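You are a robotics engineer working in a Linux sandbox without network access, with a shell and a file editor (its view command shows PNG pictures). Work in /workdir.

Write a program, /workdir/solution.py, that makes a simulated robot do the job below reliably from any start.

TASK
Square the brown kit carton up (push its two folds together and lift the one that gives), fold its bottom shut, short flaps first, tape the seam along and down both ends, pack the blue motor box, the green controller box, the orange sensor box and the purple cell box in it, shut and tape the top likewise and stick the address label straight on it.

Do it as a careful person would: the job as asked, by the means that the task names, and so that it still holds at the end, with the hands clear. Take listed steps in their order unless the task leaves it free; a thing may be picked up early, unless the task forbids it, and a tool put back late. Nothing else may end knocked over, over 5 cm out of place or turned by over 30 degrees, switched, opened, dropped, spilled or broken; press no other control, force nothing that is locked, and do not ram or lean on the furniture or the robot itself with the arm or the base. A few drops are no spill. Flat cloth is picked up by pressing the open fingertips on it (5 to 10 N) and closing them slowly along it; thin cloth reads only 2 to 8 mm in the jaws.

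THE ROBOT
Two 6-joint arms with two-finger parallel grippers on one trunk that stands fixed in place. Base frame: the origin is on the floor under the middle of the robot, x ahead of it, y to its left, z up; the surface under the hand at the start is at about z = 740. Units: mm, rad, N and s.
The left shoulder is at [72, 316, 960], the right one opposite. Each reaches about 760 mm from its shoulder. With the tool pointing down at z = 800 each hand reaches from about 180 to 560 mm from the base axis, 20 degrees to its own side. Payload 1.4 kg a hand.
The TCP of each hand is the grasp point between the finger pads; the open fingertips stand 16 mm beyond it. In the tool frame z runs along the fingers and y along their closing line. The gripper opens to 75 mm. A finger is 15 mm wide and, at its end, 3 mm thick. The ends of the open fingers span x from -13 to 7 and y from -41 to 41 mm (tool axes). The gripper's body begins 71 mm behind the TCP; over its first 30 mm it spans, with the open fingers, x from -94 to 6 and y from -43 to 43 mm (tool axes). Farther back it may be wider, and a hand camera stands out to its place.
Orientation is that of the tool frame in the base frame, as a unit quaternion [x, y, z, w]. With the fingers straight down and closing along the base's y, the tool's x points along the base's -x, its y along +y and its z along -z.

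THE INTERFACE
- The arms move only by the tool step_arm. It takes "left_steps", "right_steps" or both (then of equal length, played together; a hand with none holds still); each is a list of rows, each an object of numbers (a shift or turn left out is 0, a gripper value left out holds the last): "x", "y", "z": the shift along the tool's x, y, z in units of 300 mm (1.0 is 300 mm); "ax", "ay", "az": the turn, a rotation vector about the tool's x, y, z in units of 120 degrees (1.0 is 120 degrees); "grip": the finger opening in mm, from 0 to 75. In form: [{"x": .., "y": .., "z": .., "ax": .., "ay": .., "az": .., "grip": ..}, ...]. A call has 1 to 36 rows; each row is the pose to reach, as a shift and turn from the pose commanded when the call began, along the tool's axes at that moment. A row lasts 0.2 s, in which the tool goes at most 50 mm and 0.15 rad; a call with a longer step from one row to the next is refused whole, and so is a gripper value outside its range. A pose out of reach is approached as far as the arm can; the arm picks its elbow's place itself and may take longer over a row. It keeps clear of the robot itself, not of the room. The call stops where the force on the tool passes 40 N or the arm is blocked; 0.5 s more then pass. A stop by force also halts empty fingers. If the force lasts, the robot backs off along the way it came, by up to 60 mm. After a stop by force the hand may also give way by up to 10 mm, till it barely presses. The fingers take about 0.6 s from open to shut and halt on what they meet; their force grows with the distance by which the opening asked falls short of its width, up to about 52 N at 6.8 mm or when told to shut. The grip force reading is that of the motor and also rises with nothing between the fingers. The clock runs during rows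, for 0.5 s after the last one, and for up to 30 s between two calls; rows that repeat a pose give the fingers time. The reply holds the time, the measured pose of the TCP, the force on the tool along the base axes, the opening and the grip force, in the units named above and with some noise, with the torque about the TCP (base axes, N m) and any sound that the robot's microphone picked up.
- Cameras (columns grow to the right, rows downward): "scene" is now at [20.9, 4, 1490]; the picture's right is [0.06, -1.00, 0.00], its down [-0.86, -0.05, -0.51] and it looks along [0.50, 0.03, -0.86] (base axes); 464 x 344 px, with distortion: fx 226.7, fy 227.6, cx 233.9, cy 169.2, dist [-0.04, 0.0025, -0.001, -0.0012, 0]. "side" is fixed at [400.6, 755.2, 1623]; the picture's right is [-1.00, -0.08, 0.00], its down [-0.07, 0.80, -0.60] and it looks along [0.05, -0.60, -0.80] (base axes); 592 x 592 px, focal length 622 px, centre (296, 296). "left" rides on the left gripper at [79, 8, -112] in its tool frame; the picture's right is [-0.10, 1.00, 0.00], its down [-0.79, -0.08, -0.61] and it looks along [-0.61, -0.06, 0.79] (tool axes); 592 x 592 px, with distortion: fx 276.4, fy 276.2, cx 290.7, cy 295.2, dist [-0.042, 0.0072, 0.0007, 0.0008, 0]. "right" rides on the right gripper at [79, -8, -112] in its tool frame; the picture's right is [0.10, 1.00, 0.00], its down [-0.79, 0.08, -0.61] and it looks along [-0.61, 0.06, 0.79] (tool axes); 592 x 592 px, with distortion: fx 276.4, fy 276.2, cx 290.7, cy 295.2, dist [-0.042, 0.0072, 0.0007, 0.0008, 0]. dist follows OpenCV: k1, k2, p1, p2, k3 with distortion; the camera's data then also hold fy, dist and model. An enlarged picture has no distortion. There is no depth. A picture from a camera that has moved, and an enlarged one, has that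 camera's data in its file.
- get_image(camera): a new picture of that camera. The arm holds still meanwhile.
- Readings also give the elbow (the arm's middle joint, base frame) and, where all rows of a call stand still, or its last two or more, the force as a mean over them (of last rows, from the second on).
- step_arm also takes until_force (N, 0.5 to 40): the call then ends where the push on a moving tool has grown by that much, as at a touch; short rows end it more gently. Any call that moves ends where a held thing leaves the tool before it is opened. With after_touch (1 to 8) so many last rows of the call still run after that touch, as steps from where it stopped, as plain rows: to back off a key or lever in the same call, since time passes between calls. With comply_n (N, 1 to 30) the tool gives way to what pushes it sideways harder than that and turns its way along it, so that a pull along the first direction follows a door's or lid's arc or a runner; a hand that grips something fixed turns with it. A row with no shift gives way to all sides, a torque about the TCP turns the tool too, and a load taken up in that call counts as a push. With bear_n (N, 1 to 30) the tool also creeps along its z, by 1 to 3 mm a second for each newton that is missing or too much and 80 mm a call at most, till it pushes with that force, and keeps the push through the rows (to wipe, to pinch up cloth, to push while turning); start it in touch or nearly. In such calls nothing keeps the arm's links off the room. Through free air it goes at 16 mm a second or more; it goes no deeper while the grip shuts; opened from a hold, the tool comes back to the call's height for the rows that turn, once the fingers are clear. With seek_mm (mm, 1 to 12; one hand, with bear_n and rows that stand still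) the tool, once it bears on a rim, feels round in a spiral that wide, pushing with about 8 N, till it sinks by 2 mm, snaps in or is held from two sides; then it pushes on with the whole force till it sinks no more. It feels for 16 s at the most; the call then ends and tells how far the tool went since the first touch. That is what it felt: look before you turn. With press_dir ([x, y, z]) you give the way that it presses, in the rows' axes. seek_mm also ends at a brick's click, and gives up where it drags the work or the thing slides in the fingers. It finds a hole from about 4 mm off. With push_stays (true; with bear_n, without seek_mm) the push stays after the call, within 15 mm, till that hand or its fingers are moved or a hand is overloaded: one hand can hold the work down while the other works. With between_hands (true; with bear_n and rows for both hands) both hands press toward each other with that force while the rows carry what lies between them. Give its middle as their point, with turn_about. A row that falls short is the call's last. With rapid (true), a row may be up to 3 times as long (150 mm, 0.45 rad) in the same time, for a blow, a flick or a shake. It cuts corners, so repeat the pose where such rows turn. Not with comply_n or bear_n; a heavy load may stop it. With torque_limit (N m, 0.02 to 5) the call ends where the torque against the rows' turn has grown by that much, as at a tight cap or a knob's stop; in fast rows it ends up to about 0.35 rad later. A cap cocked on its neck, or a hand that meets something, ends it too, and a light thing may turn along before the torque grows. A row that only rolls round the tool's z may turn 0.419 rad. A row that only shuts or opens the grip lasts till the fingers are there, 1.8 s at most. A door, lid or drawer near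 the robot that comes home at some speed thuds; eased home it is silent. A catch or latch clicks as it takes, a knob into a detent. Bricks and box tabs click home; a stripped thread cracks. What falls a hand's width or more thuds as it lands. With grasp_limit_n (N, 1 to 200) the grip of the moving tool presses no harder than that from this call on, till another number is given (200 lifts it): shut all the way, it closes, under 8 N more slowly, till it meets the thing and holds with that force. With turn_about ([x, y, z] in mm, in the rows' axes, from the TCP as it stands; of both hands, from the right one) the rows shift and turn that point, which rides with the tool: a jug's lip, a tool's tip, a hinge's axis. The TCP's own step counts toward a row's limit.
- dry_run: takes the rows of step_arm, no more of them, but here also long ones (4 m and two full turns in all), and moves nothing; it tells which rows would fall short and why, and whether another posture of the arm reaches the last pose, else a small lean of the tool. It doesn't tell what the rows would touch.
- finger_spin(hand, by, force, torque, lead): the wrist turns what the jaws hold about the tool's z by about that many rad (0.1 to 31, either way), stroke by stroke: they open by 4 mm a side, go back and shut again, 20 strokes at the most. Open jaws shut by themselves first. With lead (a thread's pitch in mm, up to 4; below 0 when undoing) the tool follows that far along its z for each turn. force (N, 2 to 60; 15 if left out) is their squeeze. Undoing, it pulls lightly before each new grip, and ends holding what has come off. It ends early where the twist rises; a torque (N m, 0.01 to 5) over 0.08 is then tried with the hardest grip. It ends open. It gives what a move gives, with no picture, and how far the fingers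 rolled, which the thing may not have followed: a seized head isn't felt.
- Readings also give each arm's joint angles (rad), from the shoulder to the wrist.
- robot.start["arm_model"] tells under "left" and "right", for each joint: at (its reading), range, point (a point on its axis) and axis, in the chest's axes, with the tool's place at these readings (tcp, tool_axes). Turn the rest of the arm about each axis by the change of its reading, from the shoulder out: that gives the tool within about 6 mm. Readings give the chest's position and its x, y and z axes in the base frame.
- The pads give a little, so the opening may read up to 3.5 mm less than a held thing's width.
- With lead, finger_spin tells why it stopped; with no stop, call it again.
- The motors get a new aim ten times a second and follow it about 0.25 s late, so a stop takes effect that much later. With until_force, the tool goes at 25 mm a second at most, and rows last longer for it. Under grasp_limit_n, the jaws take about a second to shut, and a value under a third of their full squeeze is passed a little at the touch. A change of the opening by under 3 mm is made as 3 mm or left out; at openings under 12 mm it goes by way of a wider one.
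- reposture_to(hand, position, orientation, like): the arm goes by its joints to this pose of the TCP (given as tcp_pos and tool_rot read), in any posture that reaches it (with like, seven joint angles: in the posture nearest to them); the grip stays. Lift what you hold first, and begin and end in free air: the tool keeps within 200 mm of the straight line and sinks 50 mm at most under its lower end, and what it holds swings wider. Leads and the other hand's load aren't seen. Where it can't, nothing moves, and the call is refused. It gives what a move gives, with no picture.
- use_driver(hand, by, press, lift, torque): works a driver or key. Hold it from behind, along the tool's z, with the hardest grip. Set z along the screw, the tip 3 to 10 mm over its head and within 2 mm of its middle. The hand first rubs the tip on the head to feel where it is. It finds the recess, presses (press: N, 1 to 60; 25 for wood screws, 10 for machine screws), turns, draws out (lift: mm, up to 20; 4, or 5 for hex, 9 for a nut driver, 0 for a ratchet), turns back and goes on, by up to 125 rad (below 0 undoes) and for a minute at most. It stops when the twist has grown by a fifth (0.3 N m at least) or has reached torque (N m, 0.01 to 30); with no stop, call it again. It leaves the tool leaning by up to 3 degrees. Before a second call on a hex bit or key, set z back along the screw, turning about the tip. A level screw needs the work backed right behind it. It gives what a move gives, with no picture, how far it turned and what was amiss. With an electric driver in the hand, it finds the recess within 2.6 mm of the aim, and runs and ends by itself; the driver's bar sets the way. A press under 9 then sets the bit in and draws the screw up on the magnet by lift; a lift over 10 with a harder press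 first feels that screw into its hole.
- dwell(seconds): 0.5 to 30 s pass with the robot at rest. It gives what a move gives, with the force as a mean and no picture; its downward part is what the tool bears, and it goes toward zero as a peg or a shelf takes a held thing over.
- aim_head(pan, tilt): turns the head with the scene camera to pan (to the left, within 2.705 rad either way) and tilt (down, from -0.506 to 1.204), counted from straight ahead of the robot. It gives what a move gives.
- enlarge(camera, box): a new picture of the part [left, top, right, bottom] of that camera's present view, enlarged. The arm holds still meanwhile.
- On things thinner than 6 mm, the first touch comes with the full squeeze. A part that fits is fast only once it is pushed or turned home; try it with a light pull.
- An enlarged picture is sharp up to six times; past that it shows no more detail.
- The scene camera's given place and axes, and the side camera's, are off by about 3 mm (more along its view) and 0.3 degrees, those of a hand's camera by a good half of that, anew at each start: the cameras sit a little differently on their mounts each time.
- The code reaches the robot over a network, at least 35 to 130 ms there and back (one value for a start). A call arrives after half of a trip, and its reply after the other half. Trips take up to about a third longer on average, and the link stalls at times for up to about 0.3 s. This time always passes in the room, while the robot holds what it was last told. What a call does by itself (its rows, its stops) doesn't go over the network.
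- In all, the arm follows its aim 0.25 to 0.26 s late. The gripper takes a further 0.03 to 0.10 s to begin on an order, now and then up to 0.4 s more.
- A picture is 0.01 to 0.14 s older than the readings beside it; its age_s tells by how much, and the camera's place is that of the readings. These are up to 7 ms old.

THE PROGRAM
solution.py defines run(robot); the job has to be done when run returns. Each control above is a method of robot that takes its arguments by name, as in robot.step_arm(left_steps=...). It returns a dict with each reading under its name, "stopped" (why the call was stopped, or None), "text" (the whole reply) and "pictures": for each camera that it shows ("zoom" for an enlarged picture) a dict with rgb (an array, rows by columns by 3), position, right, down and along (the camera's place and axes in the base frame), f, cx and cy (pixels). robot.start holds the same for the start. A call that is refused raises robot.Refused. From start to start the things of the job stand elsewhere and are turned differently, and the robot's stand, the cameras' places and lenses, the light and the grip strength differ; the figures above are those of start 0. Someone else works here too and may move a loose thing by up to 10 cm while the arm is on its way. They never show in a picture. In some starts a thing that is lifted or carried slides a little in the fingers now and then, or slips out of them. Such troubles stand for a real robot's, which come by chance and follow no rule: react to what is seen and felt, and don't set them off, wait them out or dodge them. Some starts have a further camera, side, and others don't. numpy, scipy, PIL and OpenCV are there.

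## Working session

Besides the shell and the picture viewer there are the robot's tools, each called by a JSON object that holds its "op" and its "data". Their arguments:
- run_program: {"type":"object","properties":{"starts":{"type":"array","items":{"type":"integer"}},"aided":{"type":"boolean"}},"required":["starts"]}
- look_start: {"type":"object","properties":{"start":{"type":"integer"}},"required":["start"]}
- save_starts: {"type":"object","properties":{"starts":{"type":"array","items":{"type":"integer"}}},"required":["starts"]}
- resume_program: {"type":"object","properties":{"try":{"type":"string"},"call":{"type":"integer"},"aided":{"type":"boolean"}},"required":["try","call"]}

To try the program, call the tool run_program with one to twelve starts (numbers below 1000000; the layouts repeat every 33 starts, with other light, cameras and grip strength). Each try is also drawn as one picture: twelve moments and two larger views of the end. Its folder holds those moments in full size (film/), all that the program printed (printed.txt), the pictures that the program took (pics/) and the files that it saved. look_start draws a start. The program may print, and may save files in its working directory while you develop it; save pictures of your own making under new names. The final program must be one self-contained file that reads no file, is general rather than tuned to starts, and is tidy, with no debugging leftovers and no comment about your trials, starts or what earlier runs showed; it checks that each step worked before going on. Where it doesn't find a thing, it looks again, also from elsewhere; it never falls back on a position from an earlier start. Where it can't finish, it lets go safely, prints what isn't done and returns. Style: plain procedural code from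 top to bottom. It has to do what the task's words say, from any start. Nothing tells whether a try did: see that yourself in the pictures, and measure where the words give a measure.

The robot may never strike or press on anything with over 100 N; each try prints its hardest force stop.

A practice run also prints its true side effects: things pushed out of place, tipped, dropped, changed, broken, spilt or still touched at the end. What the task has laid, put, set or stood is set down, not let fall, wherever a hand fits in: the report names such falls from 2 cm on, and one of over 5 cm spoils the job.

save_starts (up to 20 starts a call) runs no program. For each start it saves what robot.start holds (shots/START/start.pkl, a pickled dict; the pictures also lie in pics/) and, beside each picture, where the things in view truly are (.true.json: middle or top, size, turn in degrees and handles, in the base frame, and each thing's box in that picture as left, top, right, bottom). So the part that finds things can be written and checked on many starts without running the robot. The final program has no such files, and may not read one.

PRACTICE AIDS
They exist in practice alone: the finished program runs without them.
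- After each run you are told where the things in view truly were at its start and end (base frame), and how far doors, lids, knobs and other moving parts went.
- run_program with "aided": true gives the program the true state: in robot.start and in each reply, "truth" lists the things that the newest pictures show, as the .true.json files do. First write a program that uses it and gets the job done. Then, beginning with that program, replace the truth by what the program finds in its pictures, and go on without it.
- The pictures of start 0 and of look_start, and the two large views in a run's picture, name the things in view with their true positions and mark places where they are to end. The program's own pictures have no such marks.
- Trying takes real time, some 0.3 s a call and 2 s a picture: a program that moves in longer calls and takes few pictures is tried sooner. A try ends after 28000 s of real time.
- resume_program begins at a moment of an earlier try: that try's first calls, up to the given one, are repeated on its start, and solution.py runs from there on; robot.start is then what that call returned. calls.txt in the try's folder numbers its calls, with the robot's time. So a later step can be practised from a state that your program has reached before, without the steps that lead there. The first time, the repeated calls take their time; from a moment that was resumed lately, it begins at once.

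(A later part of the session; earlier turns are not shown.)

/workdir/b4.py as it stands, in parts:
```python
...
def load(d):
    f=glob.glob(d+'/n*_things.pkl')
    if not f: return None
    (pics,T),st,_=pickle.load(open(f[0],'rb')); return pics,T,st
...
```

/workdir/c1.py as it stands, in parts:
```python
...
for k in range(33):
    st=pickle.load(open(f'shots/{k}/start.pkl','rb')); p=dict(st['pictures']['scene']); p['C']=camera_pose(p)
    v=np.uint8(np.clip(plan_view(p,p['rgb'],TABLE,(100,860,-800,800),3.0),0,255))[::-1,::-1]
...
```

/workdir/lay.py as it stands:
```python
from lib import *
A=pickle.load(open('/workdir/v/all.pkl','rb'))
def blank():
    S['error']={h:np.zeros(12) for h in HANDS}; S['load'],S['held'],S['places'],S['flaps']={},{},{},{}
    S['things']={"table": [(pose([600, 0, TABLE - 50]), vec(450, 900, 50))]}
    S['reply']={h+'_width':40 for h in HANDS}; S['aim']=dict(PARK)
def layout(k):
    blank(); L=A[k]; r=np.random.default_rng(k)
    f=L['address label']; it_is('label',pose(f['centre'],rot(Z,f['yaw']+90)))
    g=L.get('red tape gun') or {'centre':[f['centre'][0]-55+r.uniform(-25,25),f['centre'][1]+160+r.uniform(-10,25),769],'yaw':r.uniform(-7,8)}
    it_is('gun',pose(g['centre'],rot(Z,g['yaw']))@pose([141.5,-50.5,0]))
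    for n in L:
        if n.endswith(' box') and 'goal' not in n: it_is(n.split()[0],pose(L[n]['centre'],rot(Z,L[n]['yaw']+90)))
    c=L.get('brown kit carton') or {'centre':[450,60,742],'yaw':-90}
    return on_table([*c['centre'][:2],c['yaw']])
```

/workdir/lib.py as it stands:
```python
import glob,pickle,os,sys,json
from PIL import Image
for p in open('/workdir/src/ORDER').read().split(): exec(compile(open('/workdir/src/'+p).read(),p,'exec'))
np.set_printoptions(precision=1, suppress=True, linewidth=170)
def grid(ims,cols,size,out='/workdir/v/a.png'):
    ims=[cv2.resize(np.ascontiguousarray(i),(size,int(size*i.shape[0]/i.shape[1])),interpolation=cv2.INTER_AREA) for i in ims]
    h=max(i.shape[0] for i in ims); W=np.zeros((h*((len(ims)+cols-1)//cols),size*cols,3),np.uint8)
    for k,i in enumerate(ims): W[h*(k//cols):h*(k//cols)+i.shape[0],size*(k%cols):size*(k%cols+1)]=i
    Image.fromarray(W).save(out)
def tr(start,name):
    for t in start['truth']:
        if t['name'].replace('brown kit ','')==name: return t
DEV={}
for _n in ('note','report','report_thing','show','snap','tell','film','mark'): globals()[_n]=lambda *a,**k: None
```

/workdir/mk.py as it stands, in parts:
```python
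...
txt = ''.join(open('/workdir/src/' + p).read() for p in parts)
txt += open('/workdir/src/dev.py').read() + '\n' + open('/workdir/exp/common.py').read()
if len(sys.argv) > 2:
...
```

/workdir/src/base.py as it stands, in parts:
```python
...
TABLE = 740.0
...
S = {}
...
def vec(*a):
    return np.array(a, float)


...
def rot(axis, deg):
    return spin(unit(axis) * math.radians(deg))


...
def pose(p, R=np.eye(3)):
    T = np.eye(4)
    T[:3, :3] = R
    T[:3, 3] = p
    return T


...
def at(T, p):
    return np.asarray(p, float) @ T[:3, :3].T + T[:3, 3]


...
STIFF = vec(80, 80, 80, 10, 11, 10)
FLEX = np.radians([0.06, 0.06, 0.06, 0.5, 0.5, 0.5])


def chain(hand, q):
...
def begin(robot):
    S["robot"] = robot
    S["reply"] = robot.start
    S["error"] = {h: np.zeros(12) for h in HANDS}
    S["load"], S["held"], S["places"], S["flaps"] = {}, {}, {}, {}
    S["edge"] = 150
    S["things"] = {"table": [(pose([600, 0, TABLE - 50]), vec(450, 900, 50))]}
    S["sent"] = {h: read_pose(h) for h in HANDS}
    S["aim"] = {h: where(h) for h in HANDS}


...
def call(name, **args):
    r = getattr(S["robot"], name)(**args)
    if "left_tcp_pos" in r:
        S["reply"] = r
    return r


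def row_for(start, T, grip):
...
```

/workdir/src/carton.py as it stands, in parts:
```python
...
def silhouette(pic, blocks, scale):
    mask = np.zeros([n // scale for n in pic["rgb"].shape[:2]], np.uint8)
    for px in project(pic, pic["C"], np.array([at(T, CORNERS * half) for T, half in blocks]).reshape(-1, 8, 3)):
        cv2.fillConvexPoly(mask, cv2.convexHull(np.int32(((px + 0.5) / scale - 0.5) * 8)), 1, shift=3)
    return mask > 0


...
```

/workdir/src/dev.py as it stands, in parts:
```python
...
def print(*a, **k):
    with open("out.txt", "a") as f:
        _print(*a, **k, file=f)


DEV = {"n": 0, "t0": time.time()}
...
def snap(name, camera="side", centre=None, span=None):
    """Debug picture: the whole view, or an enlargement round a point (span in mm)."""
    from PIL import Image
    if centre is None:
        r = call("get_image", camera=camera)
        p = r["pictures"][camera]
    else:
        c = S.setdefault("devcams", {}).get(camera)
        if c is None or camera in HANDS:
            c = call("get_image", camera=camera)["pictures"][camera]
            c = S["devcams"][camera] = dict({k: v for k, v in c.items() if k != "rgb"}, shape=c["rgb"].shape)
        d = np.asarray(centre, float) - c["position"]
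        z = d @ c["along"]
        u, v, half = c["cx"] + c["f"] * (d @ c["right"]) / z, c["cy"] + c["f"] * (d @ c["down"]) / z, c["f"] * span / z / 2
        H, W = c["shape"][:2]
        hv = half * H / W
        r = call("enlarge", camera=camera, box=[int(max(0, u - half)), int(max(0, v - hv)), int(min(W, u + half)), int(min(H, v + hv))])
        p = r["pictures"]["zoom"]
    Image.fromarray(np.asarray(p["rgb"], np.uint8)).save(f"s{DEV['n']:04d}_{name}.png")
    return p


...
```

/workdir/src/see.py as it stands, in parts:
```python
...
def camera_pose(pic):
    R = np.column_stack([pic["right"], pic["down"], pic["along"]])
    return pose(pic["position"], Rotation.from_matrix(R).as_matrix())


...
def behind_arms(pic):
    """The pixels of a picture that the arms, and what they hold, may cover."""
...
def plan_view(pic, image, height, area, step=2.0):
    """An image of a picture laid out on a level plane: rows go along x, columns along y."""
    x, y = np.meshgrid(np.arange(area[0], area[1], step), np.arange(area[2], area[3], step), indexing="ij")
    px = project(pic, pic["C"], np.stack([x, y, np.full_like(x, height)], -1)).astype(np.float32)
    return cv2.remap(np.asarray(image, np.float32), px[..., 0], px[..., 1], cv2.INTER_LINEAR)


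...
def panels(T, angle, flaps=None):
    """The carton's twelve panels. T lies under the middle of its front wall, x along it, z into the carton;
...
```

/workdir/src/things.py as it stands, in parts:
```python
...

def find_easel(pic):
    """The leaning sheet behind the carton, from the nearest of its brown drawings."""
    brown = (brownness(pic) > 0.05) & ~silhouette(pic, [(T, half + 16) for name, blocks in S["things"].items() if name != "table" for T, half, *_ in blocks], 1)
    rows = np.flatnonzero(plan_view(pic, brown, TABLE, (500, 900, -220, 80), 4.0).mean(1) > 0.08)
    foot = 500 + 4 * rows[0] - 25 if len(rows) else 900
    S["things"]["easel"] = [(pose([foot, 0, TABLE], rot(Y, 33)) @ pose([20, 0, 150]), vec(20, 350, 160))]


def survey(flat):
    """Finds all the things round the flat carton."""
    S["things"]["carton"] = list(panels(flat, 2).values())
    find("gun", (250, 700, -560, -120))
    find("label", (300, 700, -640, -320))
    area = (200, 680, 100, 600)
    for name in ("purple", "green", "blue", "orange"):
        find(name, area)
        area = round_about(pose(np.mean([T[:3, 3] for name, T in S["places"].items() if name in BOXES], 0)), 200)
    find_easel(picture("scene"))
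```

View /workdir/v/a.png

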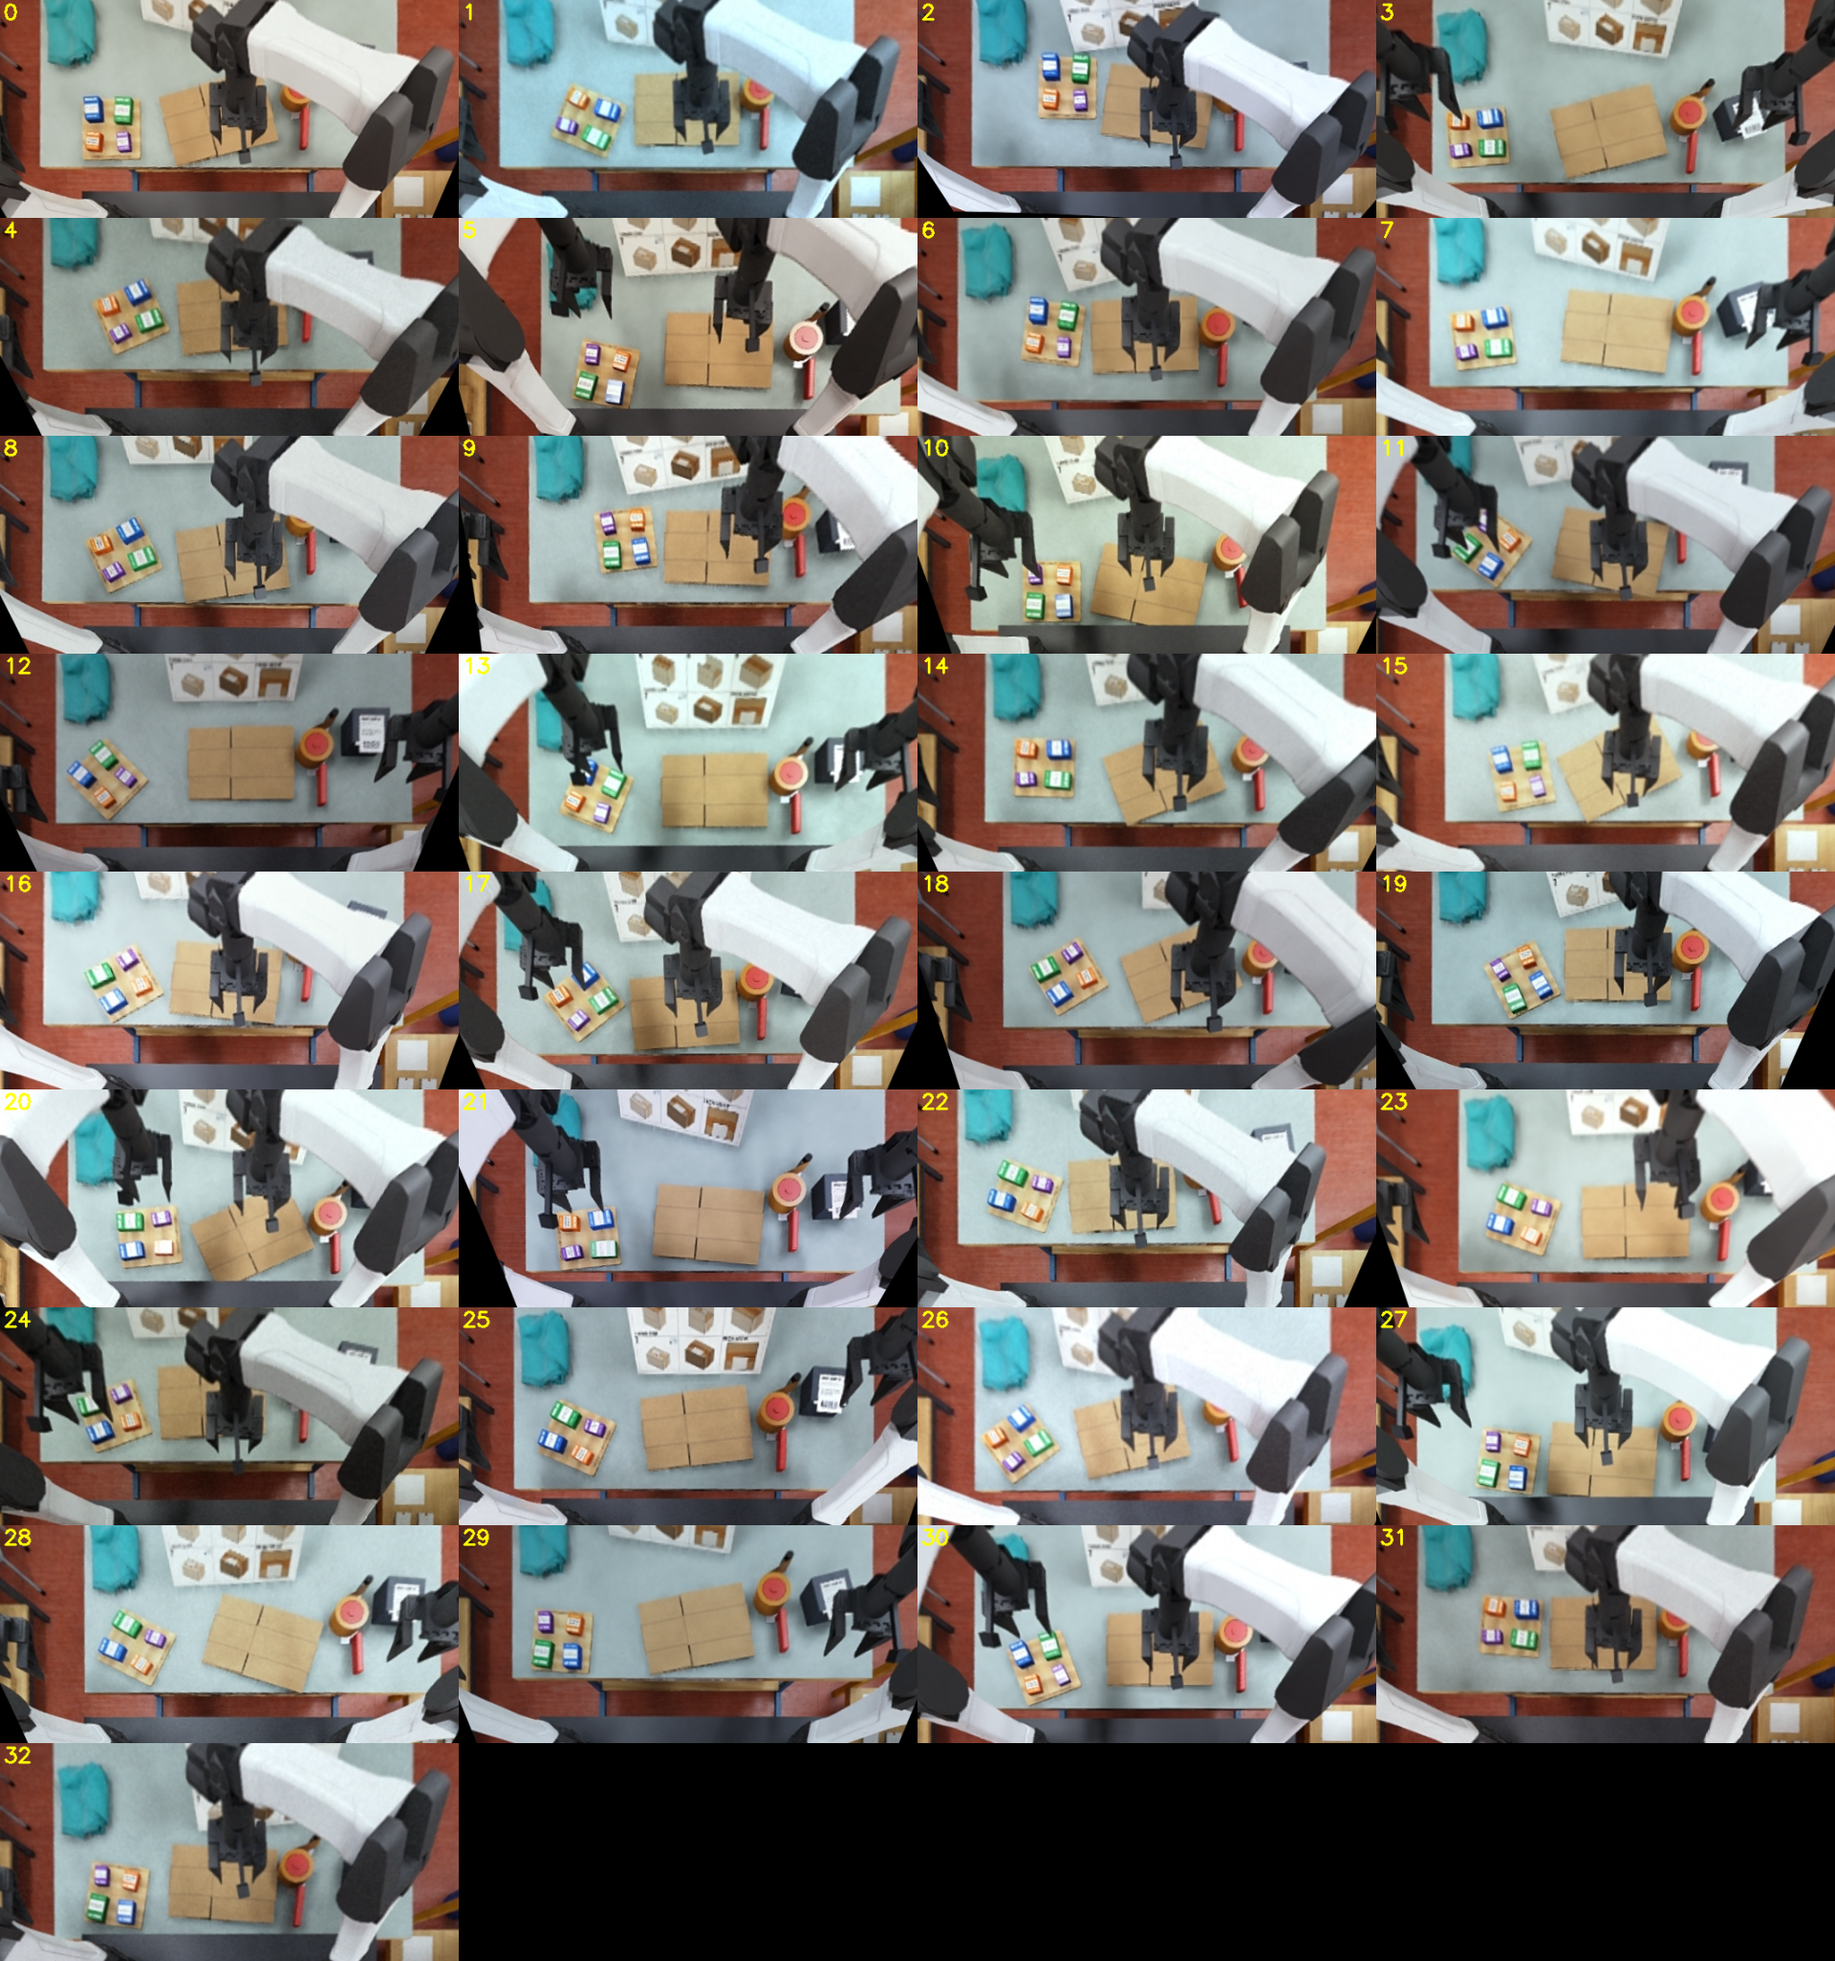

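```bash
cd /workdir && python3 - <<'E'
s=open('src/base.py').read()
s=s.replace("""    S["edge"] = 150
    S["things"] = {"table": [(pose([600, 0, TABLE - 50]), vec(450, 900, 50))]}
""","""    S["heard"] = ""
    S["things"] = {"table": [(pose([600, 0, TABLE - 50]), vec(450, 900, 50))], "stand": STAND}
""")
s=s.replace("""FLEX = np.radians([0.06, 0.06, 0.06, 0.5, 0.5, 0.5])
""","""FLEX = np.radians([0.06, 0.06, 0.06, 0.5, 0.5, 0.5])
STAND = [(pose([-30, 0, 1100]), vec(32, 32, 400), 32), (pose([0, 0, 870]), vec(150, 420, 20))]
""")
s=s.replace("""    if "left_tcp_pos" in r:
        S["reply"] = r
""","""    if "left_tcp_pos" in r:
        S["reply"] = r
    S["heard"] += "".join(line for line in r["text"].split("\\n") if line.startswith("heard"))
""")
open('src/base.py','w').write(s)
s=open('src/dev.py').read()
s=s.replace("""    S["robot"] = robot
    S["reply"] = robot.start
    DEV["n"] = n""","""    S["things"]["stand"] = STAND; S.setdefault("heard", "")
    S["robot"] = robot
    S["reply"] = robot.start
    DEV["n"] = n""")
open('src/dev.py','w').write(s)
s=open('lay.py').read()
s=s.replace("""vec(450, 900, 50))]}""","""vec(450, 900, 50))],"stand":STAND}""")
open('lay.py','w').write(s)
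s=open('src/things.py').read()
s=s.replace('''def survey(flat):''','''def find_table_edge(pic):
    """Where the table's top begins, from the first rows ahead of the robot that have its colour."""
    view = plan_view(pic, pic["rgb"] * ~pic["hidden"][..., None], TABLE, (150, 650, -450, 450), 3.0)
    light = view.sum(2) + 1
    tint = view / light[..., None]
    bare = (tint[..., 0] < 0.36) & (light > 60)
    bare[:70] = False
    alike = (np.abs(tint - np.median(tint[bare], 0)).max(2) < 0.025) & (light > 0.65 * np.median(light[bare]))
    rows = np.convolve(alike.mean(1) > 0.1, np.ones(8), "valid") == 8
    S["edge"] = 150 + 3.0 * rows.argmax()


def survey(flat):''')
open('src/things.py','w').write(s)
E
cat > c2.py <<'E'
from lay import *
ims=[];E={};F={}
for k in range(33):
    st=pickle.load(open(f'shots/{k}/start.pkl','rb')); p=dict(st['pictures']['scene']); p['C']=camera_pose(p)
    class R: start=st
    begin(R); p['hidden']=behind_arms(p); find_table_edge(p); E[k]=S['edge']
    e=S['edge']; flat=layout(k); S['things']['carton']=list(panels(flat,2).values()); find_easel(p); F[k]=S['things']['easel']
    v=np.uint8(np.clip(plan_view(p,p['rgb'],TABLE,(100,860,-600,600),3.0),0,255)); v[int((e-100)/3),::3]=(255,255,0)
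    foot=at(F[k][0][0],[-20,0,-150])[0]
    if foot<860: v[int((foot-100)/3),::3]=(255,0,255)
    v=np.ascontiguousarray(v[::-1,::-1]); cv2.putText(v,str(k),(4,22),0,0.8,(255,255,0),2); ims.append(v); print(k,e,round(foot),end=' | ')
grid(ims,6,300); pickle.dump((E,F),open('v/edges.pkl','wb'))
E
python3 c2.py
```

```text
0 276.0 900 | 1 276.0 900 | 2 279.0 751 | 3 225.0 900 | 4 333.0 900 | 5 192.0 900 | 6 225.0 900 | 7 273.0 900 | 8 276.0 900 | 9 279.0 691 | 10 198.0 900 | 11 324.0 900 | 12 270.0 900 | 13 189.0 900 | 14 273.0 900 | 15 276.0 900 | 16 324.0 900 | 17 225.0 900 | 18 321.0 900 | 19 327.0 900 | 20 189.0 900 | 21 228.0 900 | 22 324.0 900 | 23 222.0 900 | 24 324.0 900 | 25 228.0 900 | 26 222.0 900 | 27 198.0 900 | 28 276.0 900 | 29 327.0 900 | 30 222.0 900 | 31 276.0 900 | 32 192.0 900 | 
```

View /workdir/v/a.png

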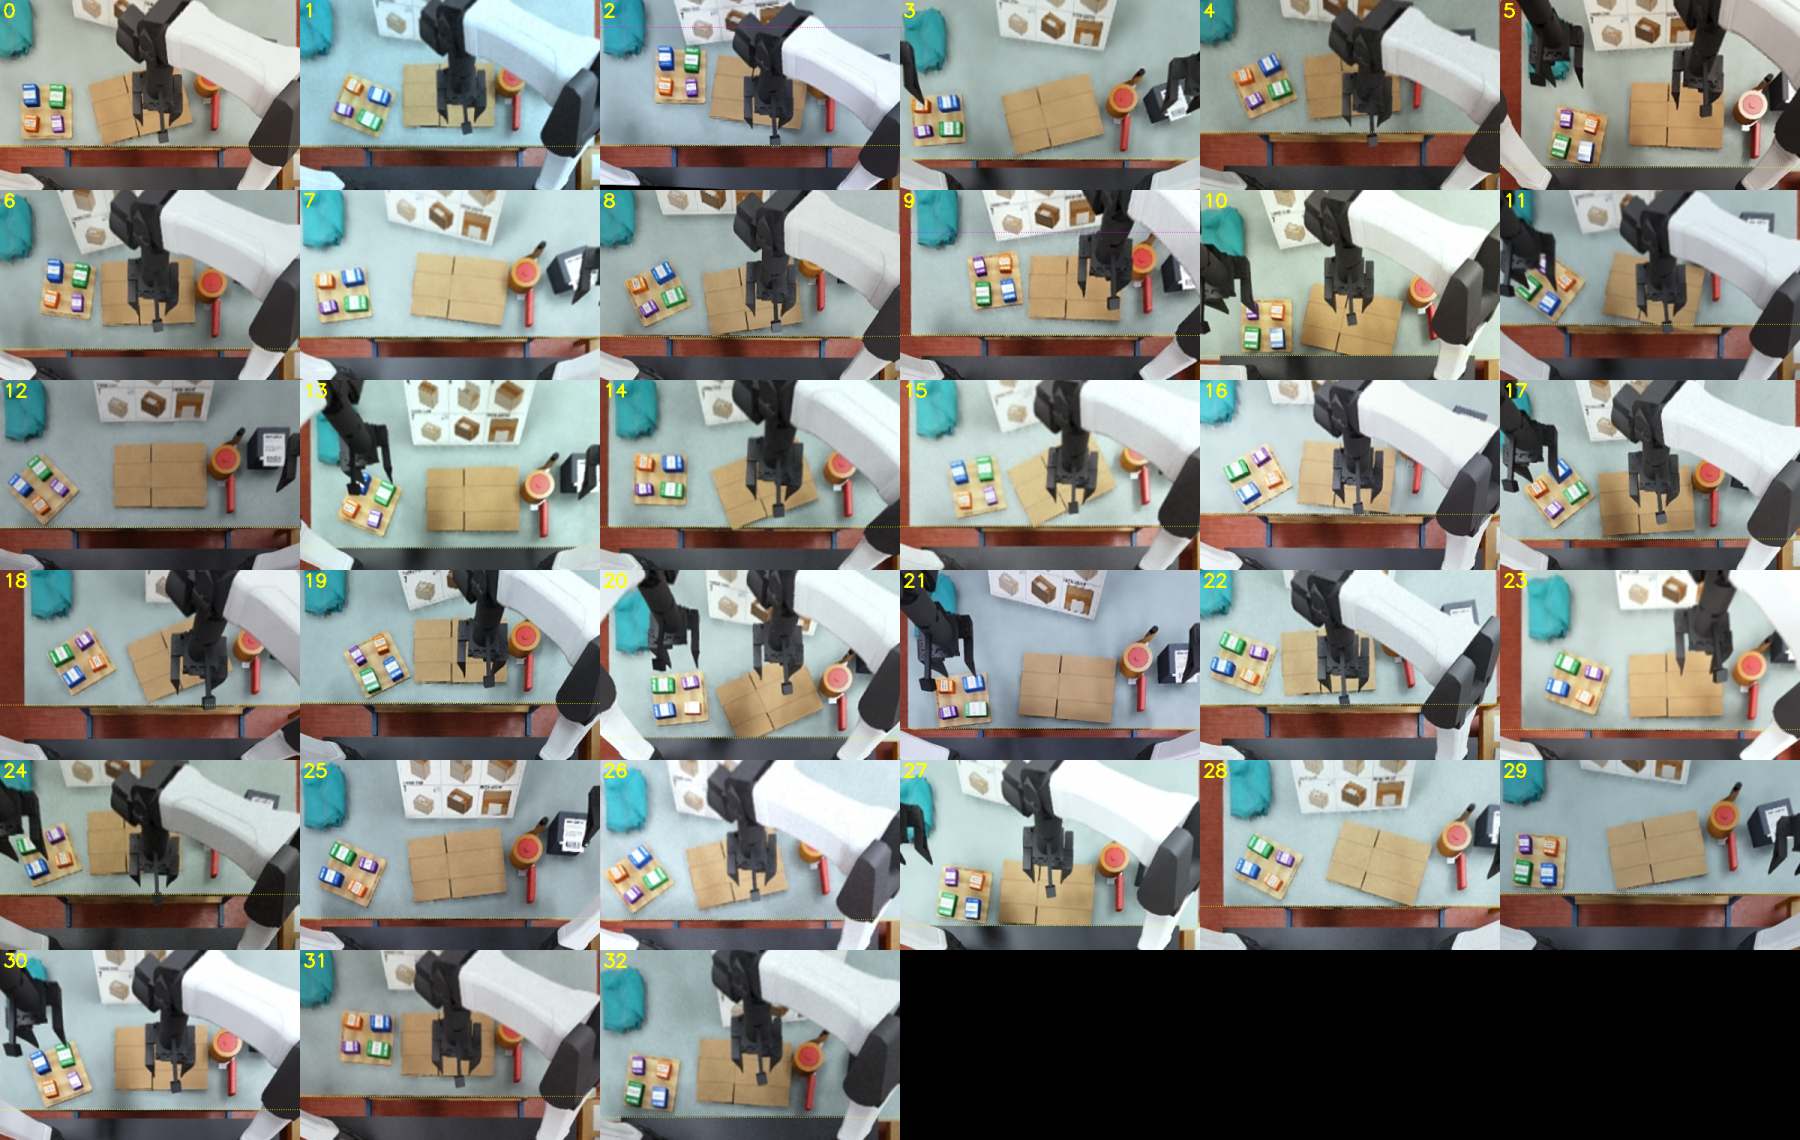

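```bash
cd /workdir && python3 - <<'E'
s=open('src/things.py').read()
a=s.index('def find_easel(pic):'); b=s.index('def survey(flat):')
s=s[:a]+'''def find_table(pic):
    """Where the table's top begins, and where the white sheet leans at its back."""
    covered = pic["hidden"] | silhouette(pic, [(T, half + 18) for name, blocks in S["things"].items() if name not in ("table", "stand")
                                               for T, half, *_ in blocks], 1)
    view = cv2.blur(plan_view(pic, pic["rgb"] * ~covered[..., None], TABLE, (150, 860, -450, 450), 3.0), (3, 3))
    light = view.sum(2) + 1
    tint = view / light[..., None]
    bare = (tint[..., 0] < 0.36) & (light > 60)
    bare[:70] = bare[160:] = False
    tint, light = tint - np.median(tint[bare], 0), light / np.median(light[bare])

    def first(pixels, least, start):
        rows = np.convolve(pixels[start:].sum(1) > least, np.ones(8), "valid") == 8
        return 150 + 3.0 * (start + (rows.argmax() if rows.any() else len(rows)))

    S["edge"] = first((np.abs(tint).max(2) < 0.025) & (light > 0.65), 20, 0)
    foot = first(((tint[..., 0] > 0.008) & (light > 0.95))[:, 70:], 14, int((S["edge"] + 170) / 3))
    S["things"]["easel"] = [(pose([foot, 0, TABLE], rot(Y, 33)) @ pose([20, 0, 150]), vec(20, 350, 160))]


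'''+s[b:]
open('src/things.py','w').write(s)
s=open('c2.py').read()
s=s.replace("find_table_edge(p); E[k]=S['edge']","flat=layout(k); S['things']['carton']=list(panels(flat,2).values()); find_table(p); E[k]=S['edge']").replace("flat=layout(k); S['things']['carton']=list(panels(flat,2).values()); find_easel(p); F","F")
open('c2.py','w').write(s)
E
python3 c2.py
```

```text
0 279.0 762 | 1 276.0 705 | 2 279.0 696 | 3 225.0 663 | 4 333.0 777 | 5 192.0 660 | 6 150.0 609 | 7 273.0 648 | 8 279.0 762 | 9 282.0 660 | 10 198.0 633 | 11 324.0 690 | 12 270.0 696 | 13 189.0 600 | 14 273.0 684 | 15 276.0 669 | 16 324.0 768 | 17 225.0 618 | 18 321.0 732 | 19 327.0 711 | 20 189.0 651 | 21 228.0 672 | 22 324.0 840 | 23 222.0 705 | 24 324.0 750 | 25 228.0 627 | 26 222.0 633 | 27 432.0 750 | 28 276.0 651 | 29 327.0 768 | 30 222.0 642 | 31 276.0 699 | 32 192.0 840 | 
```

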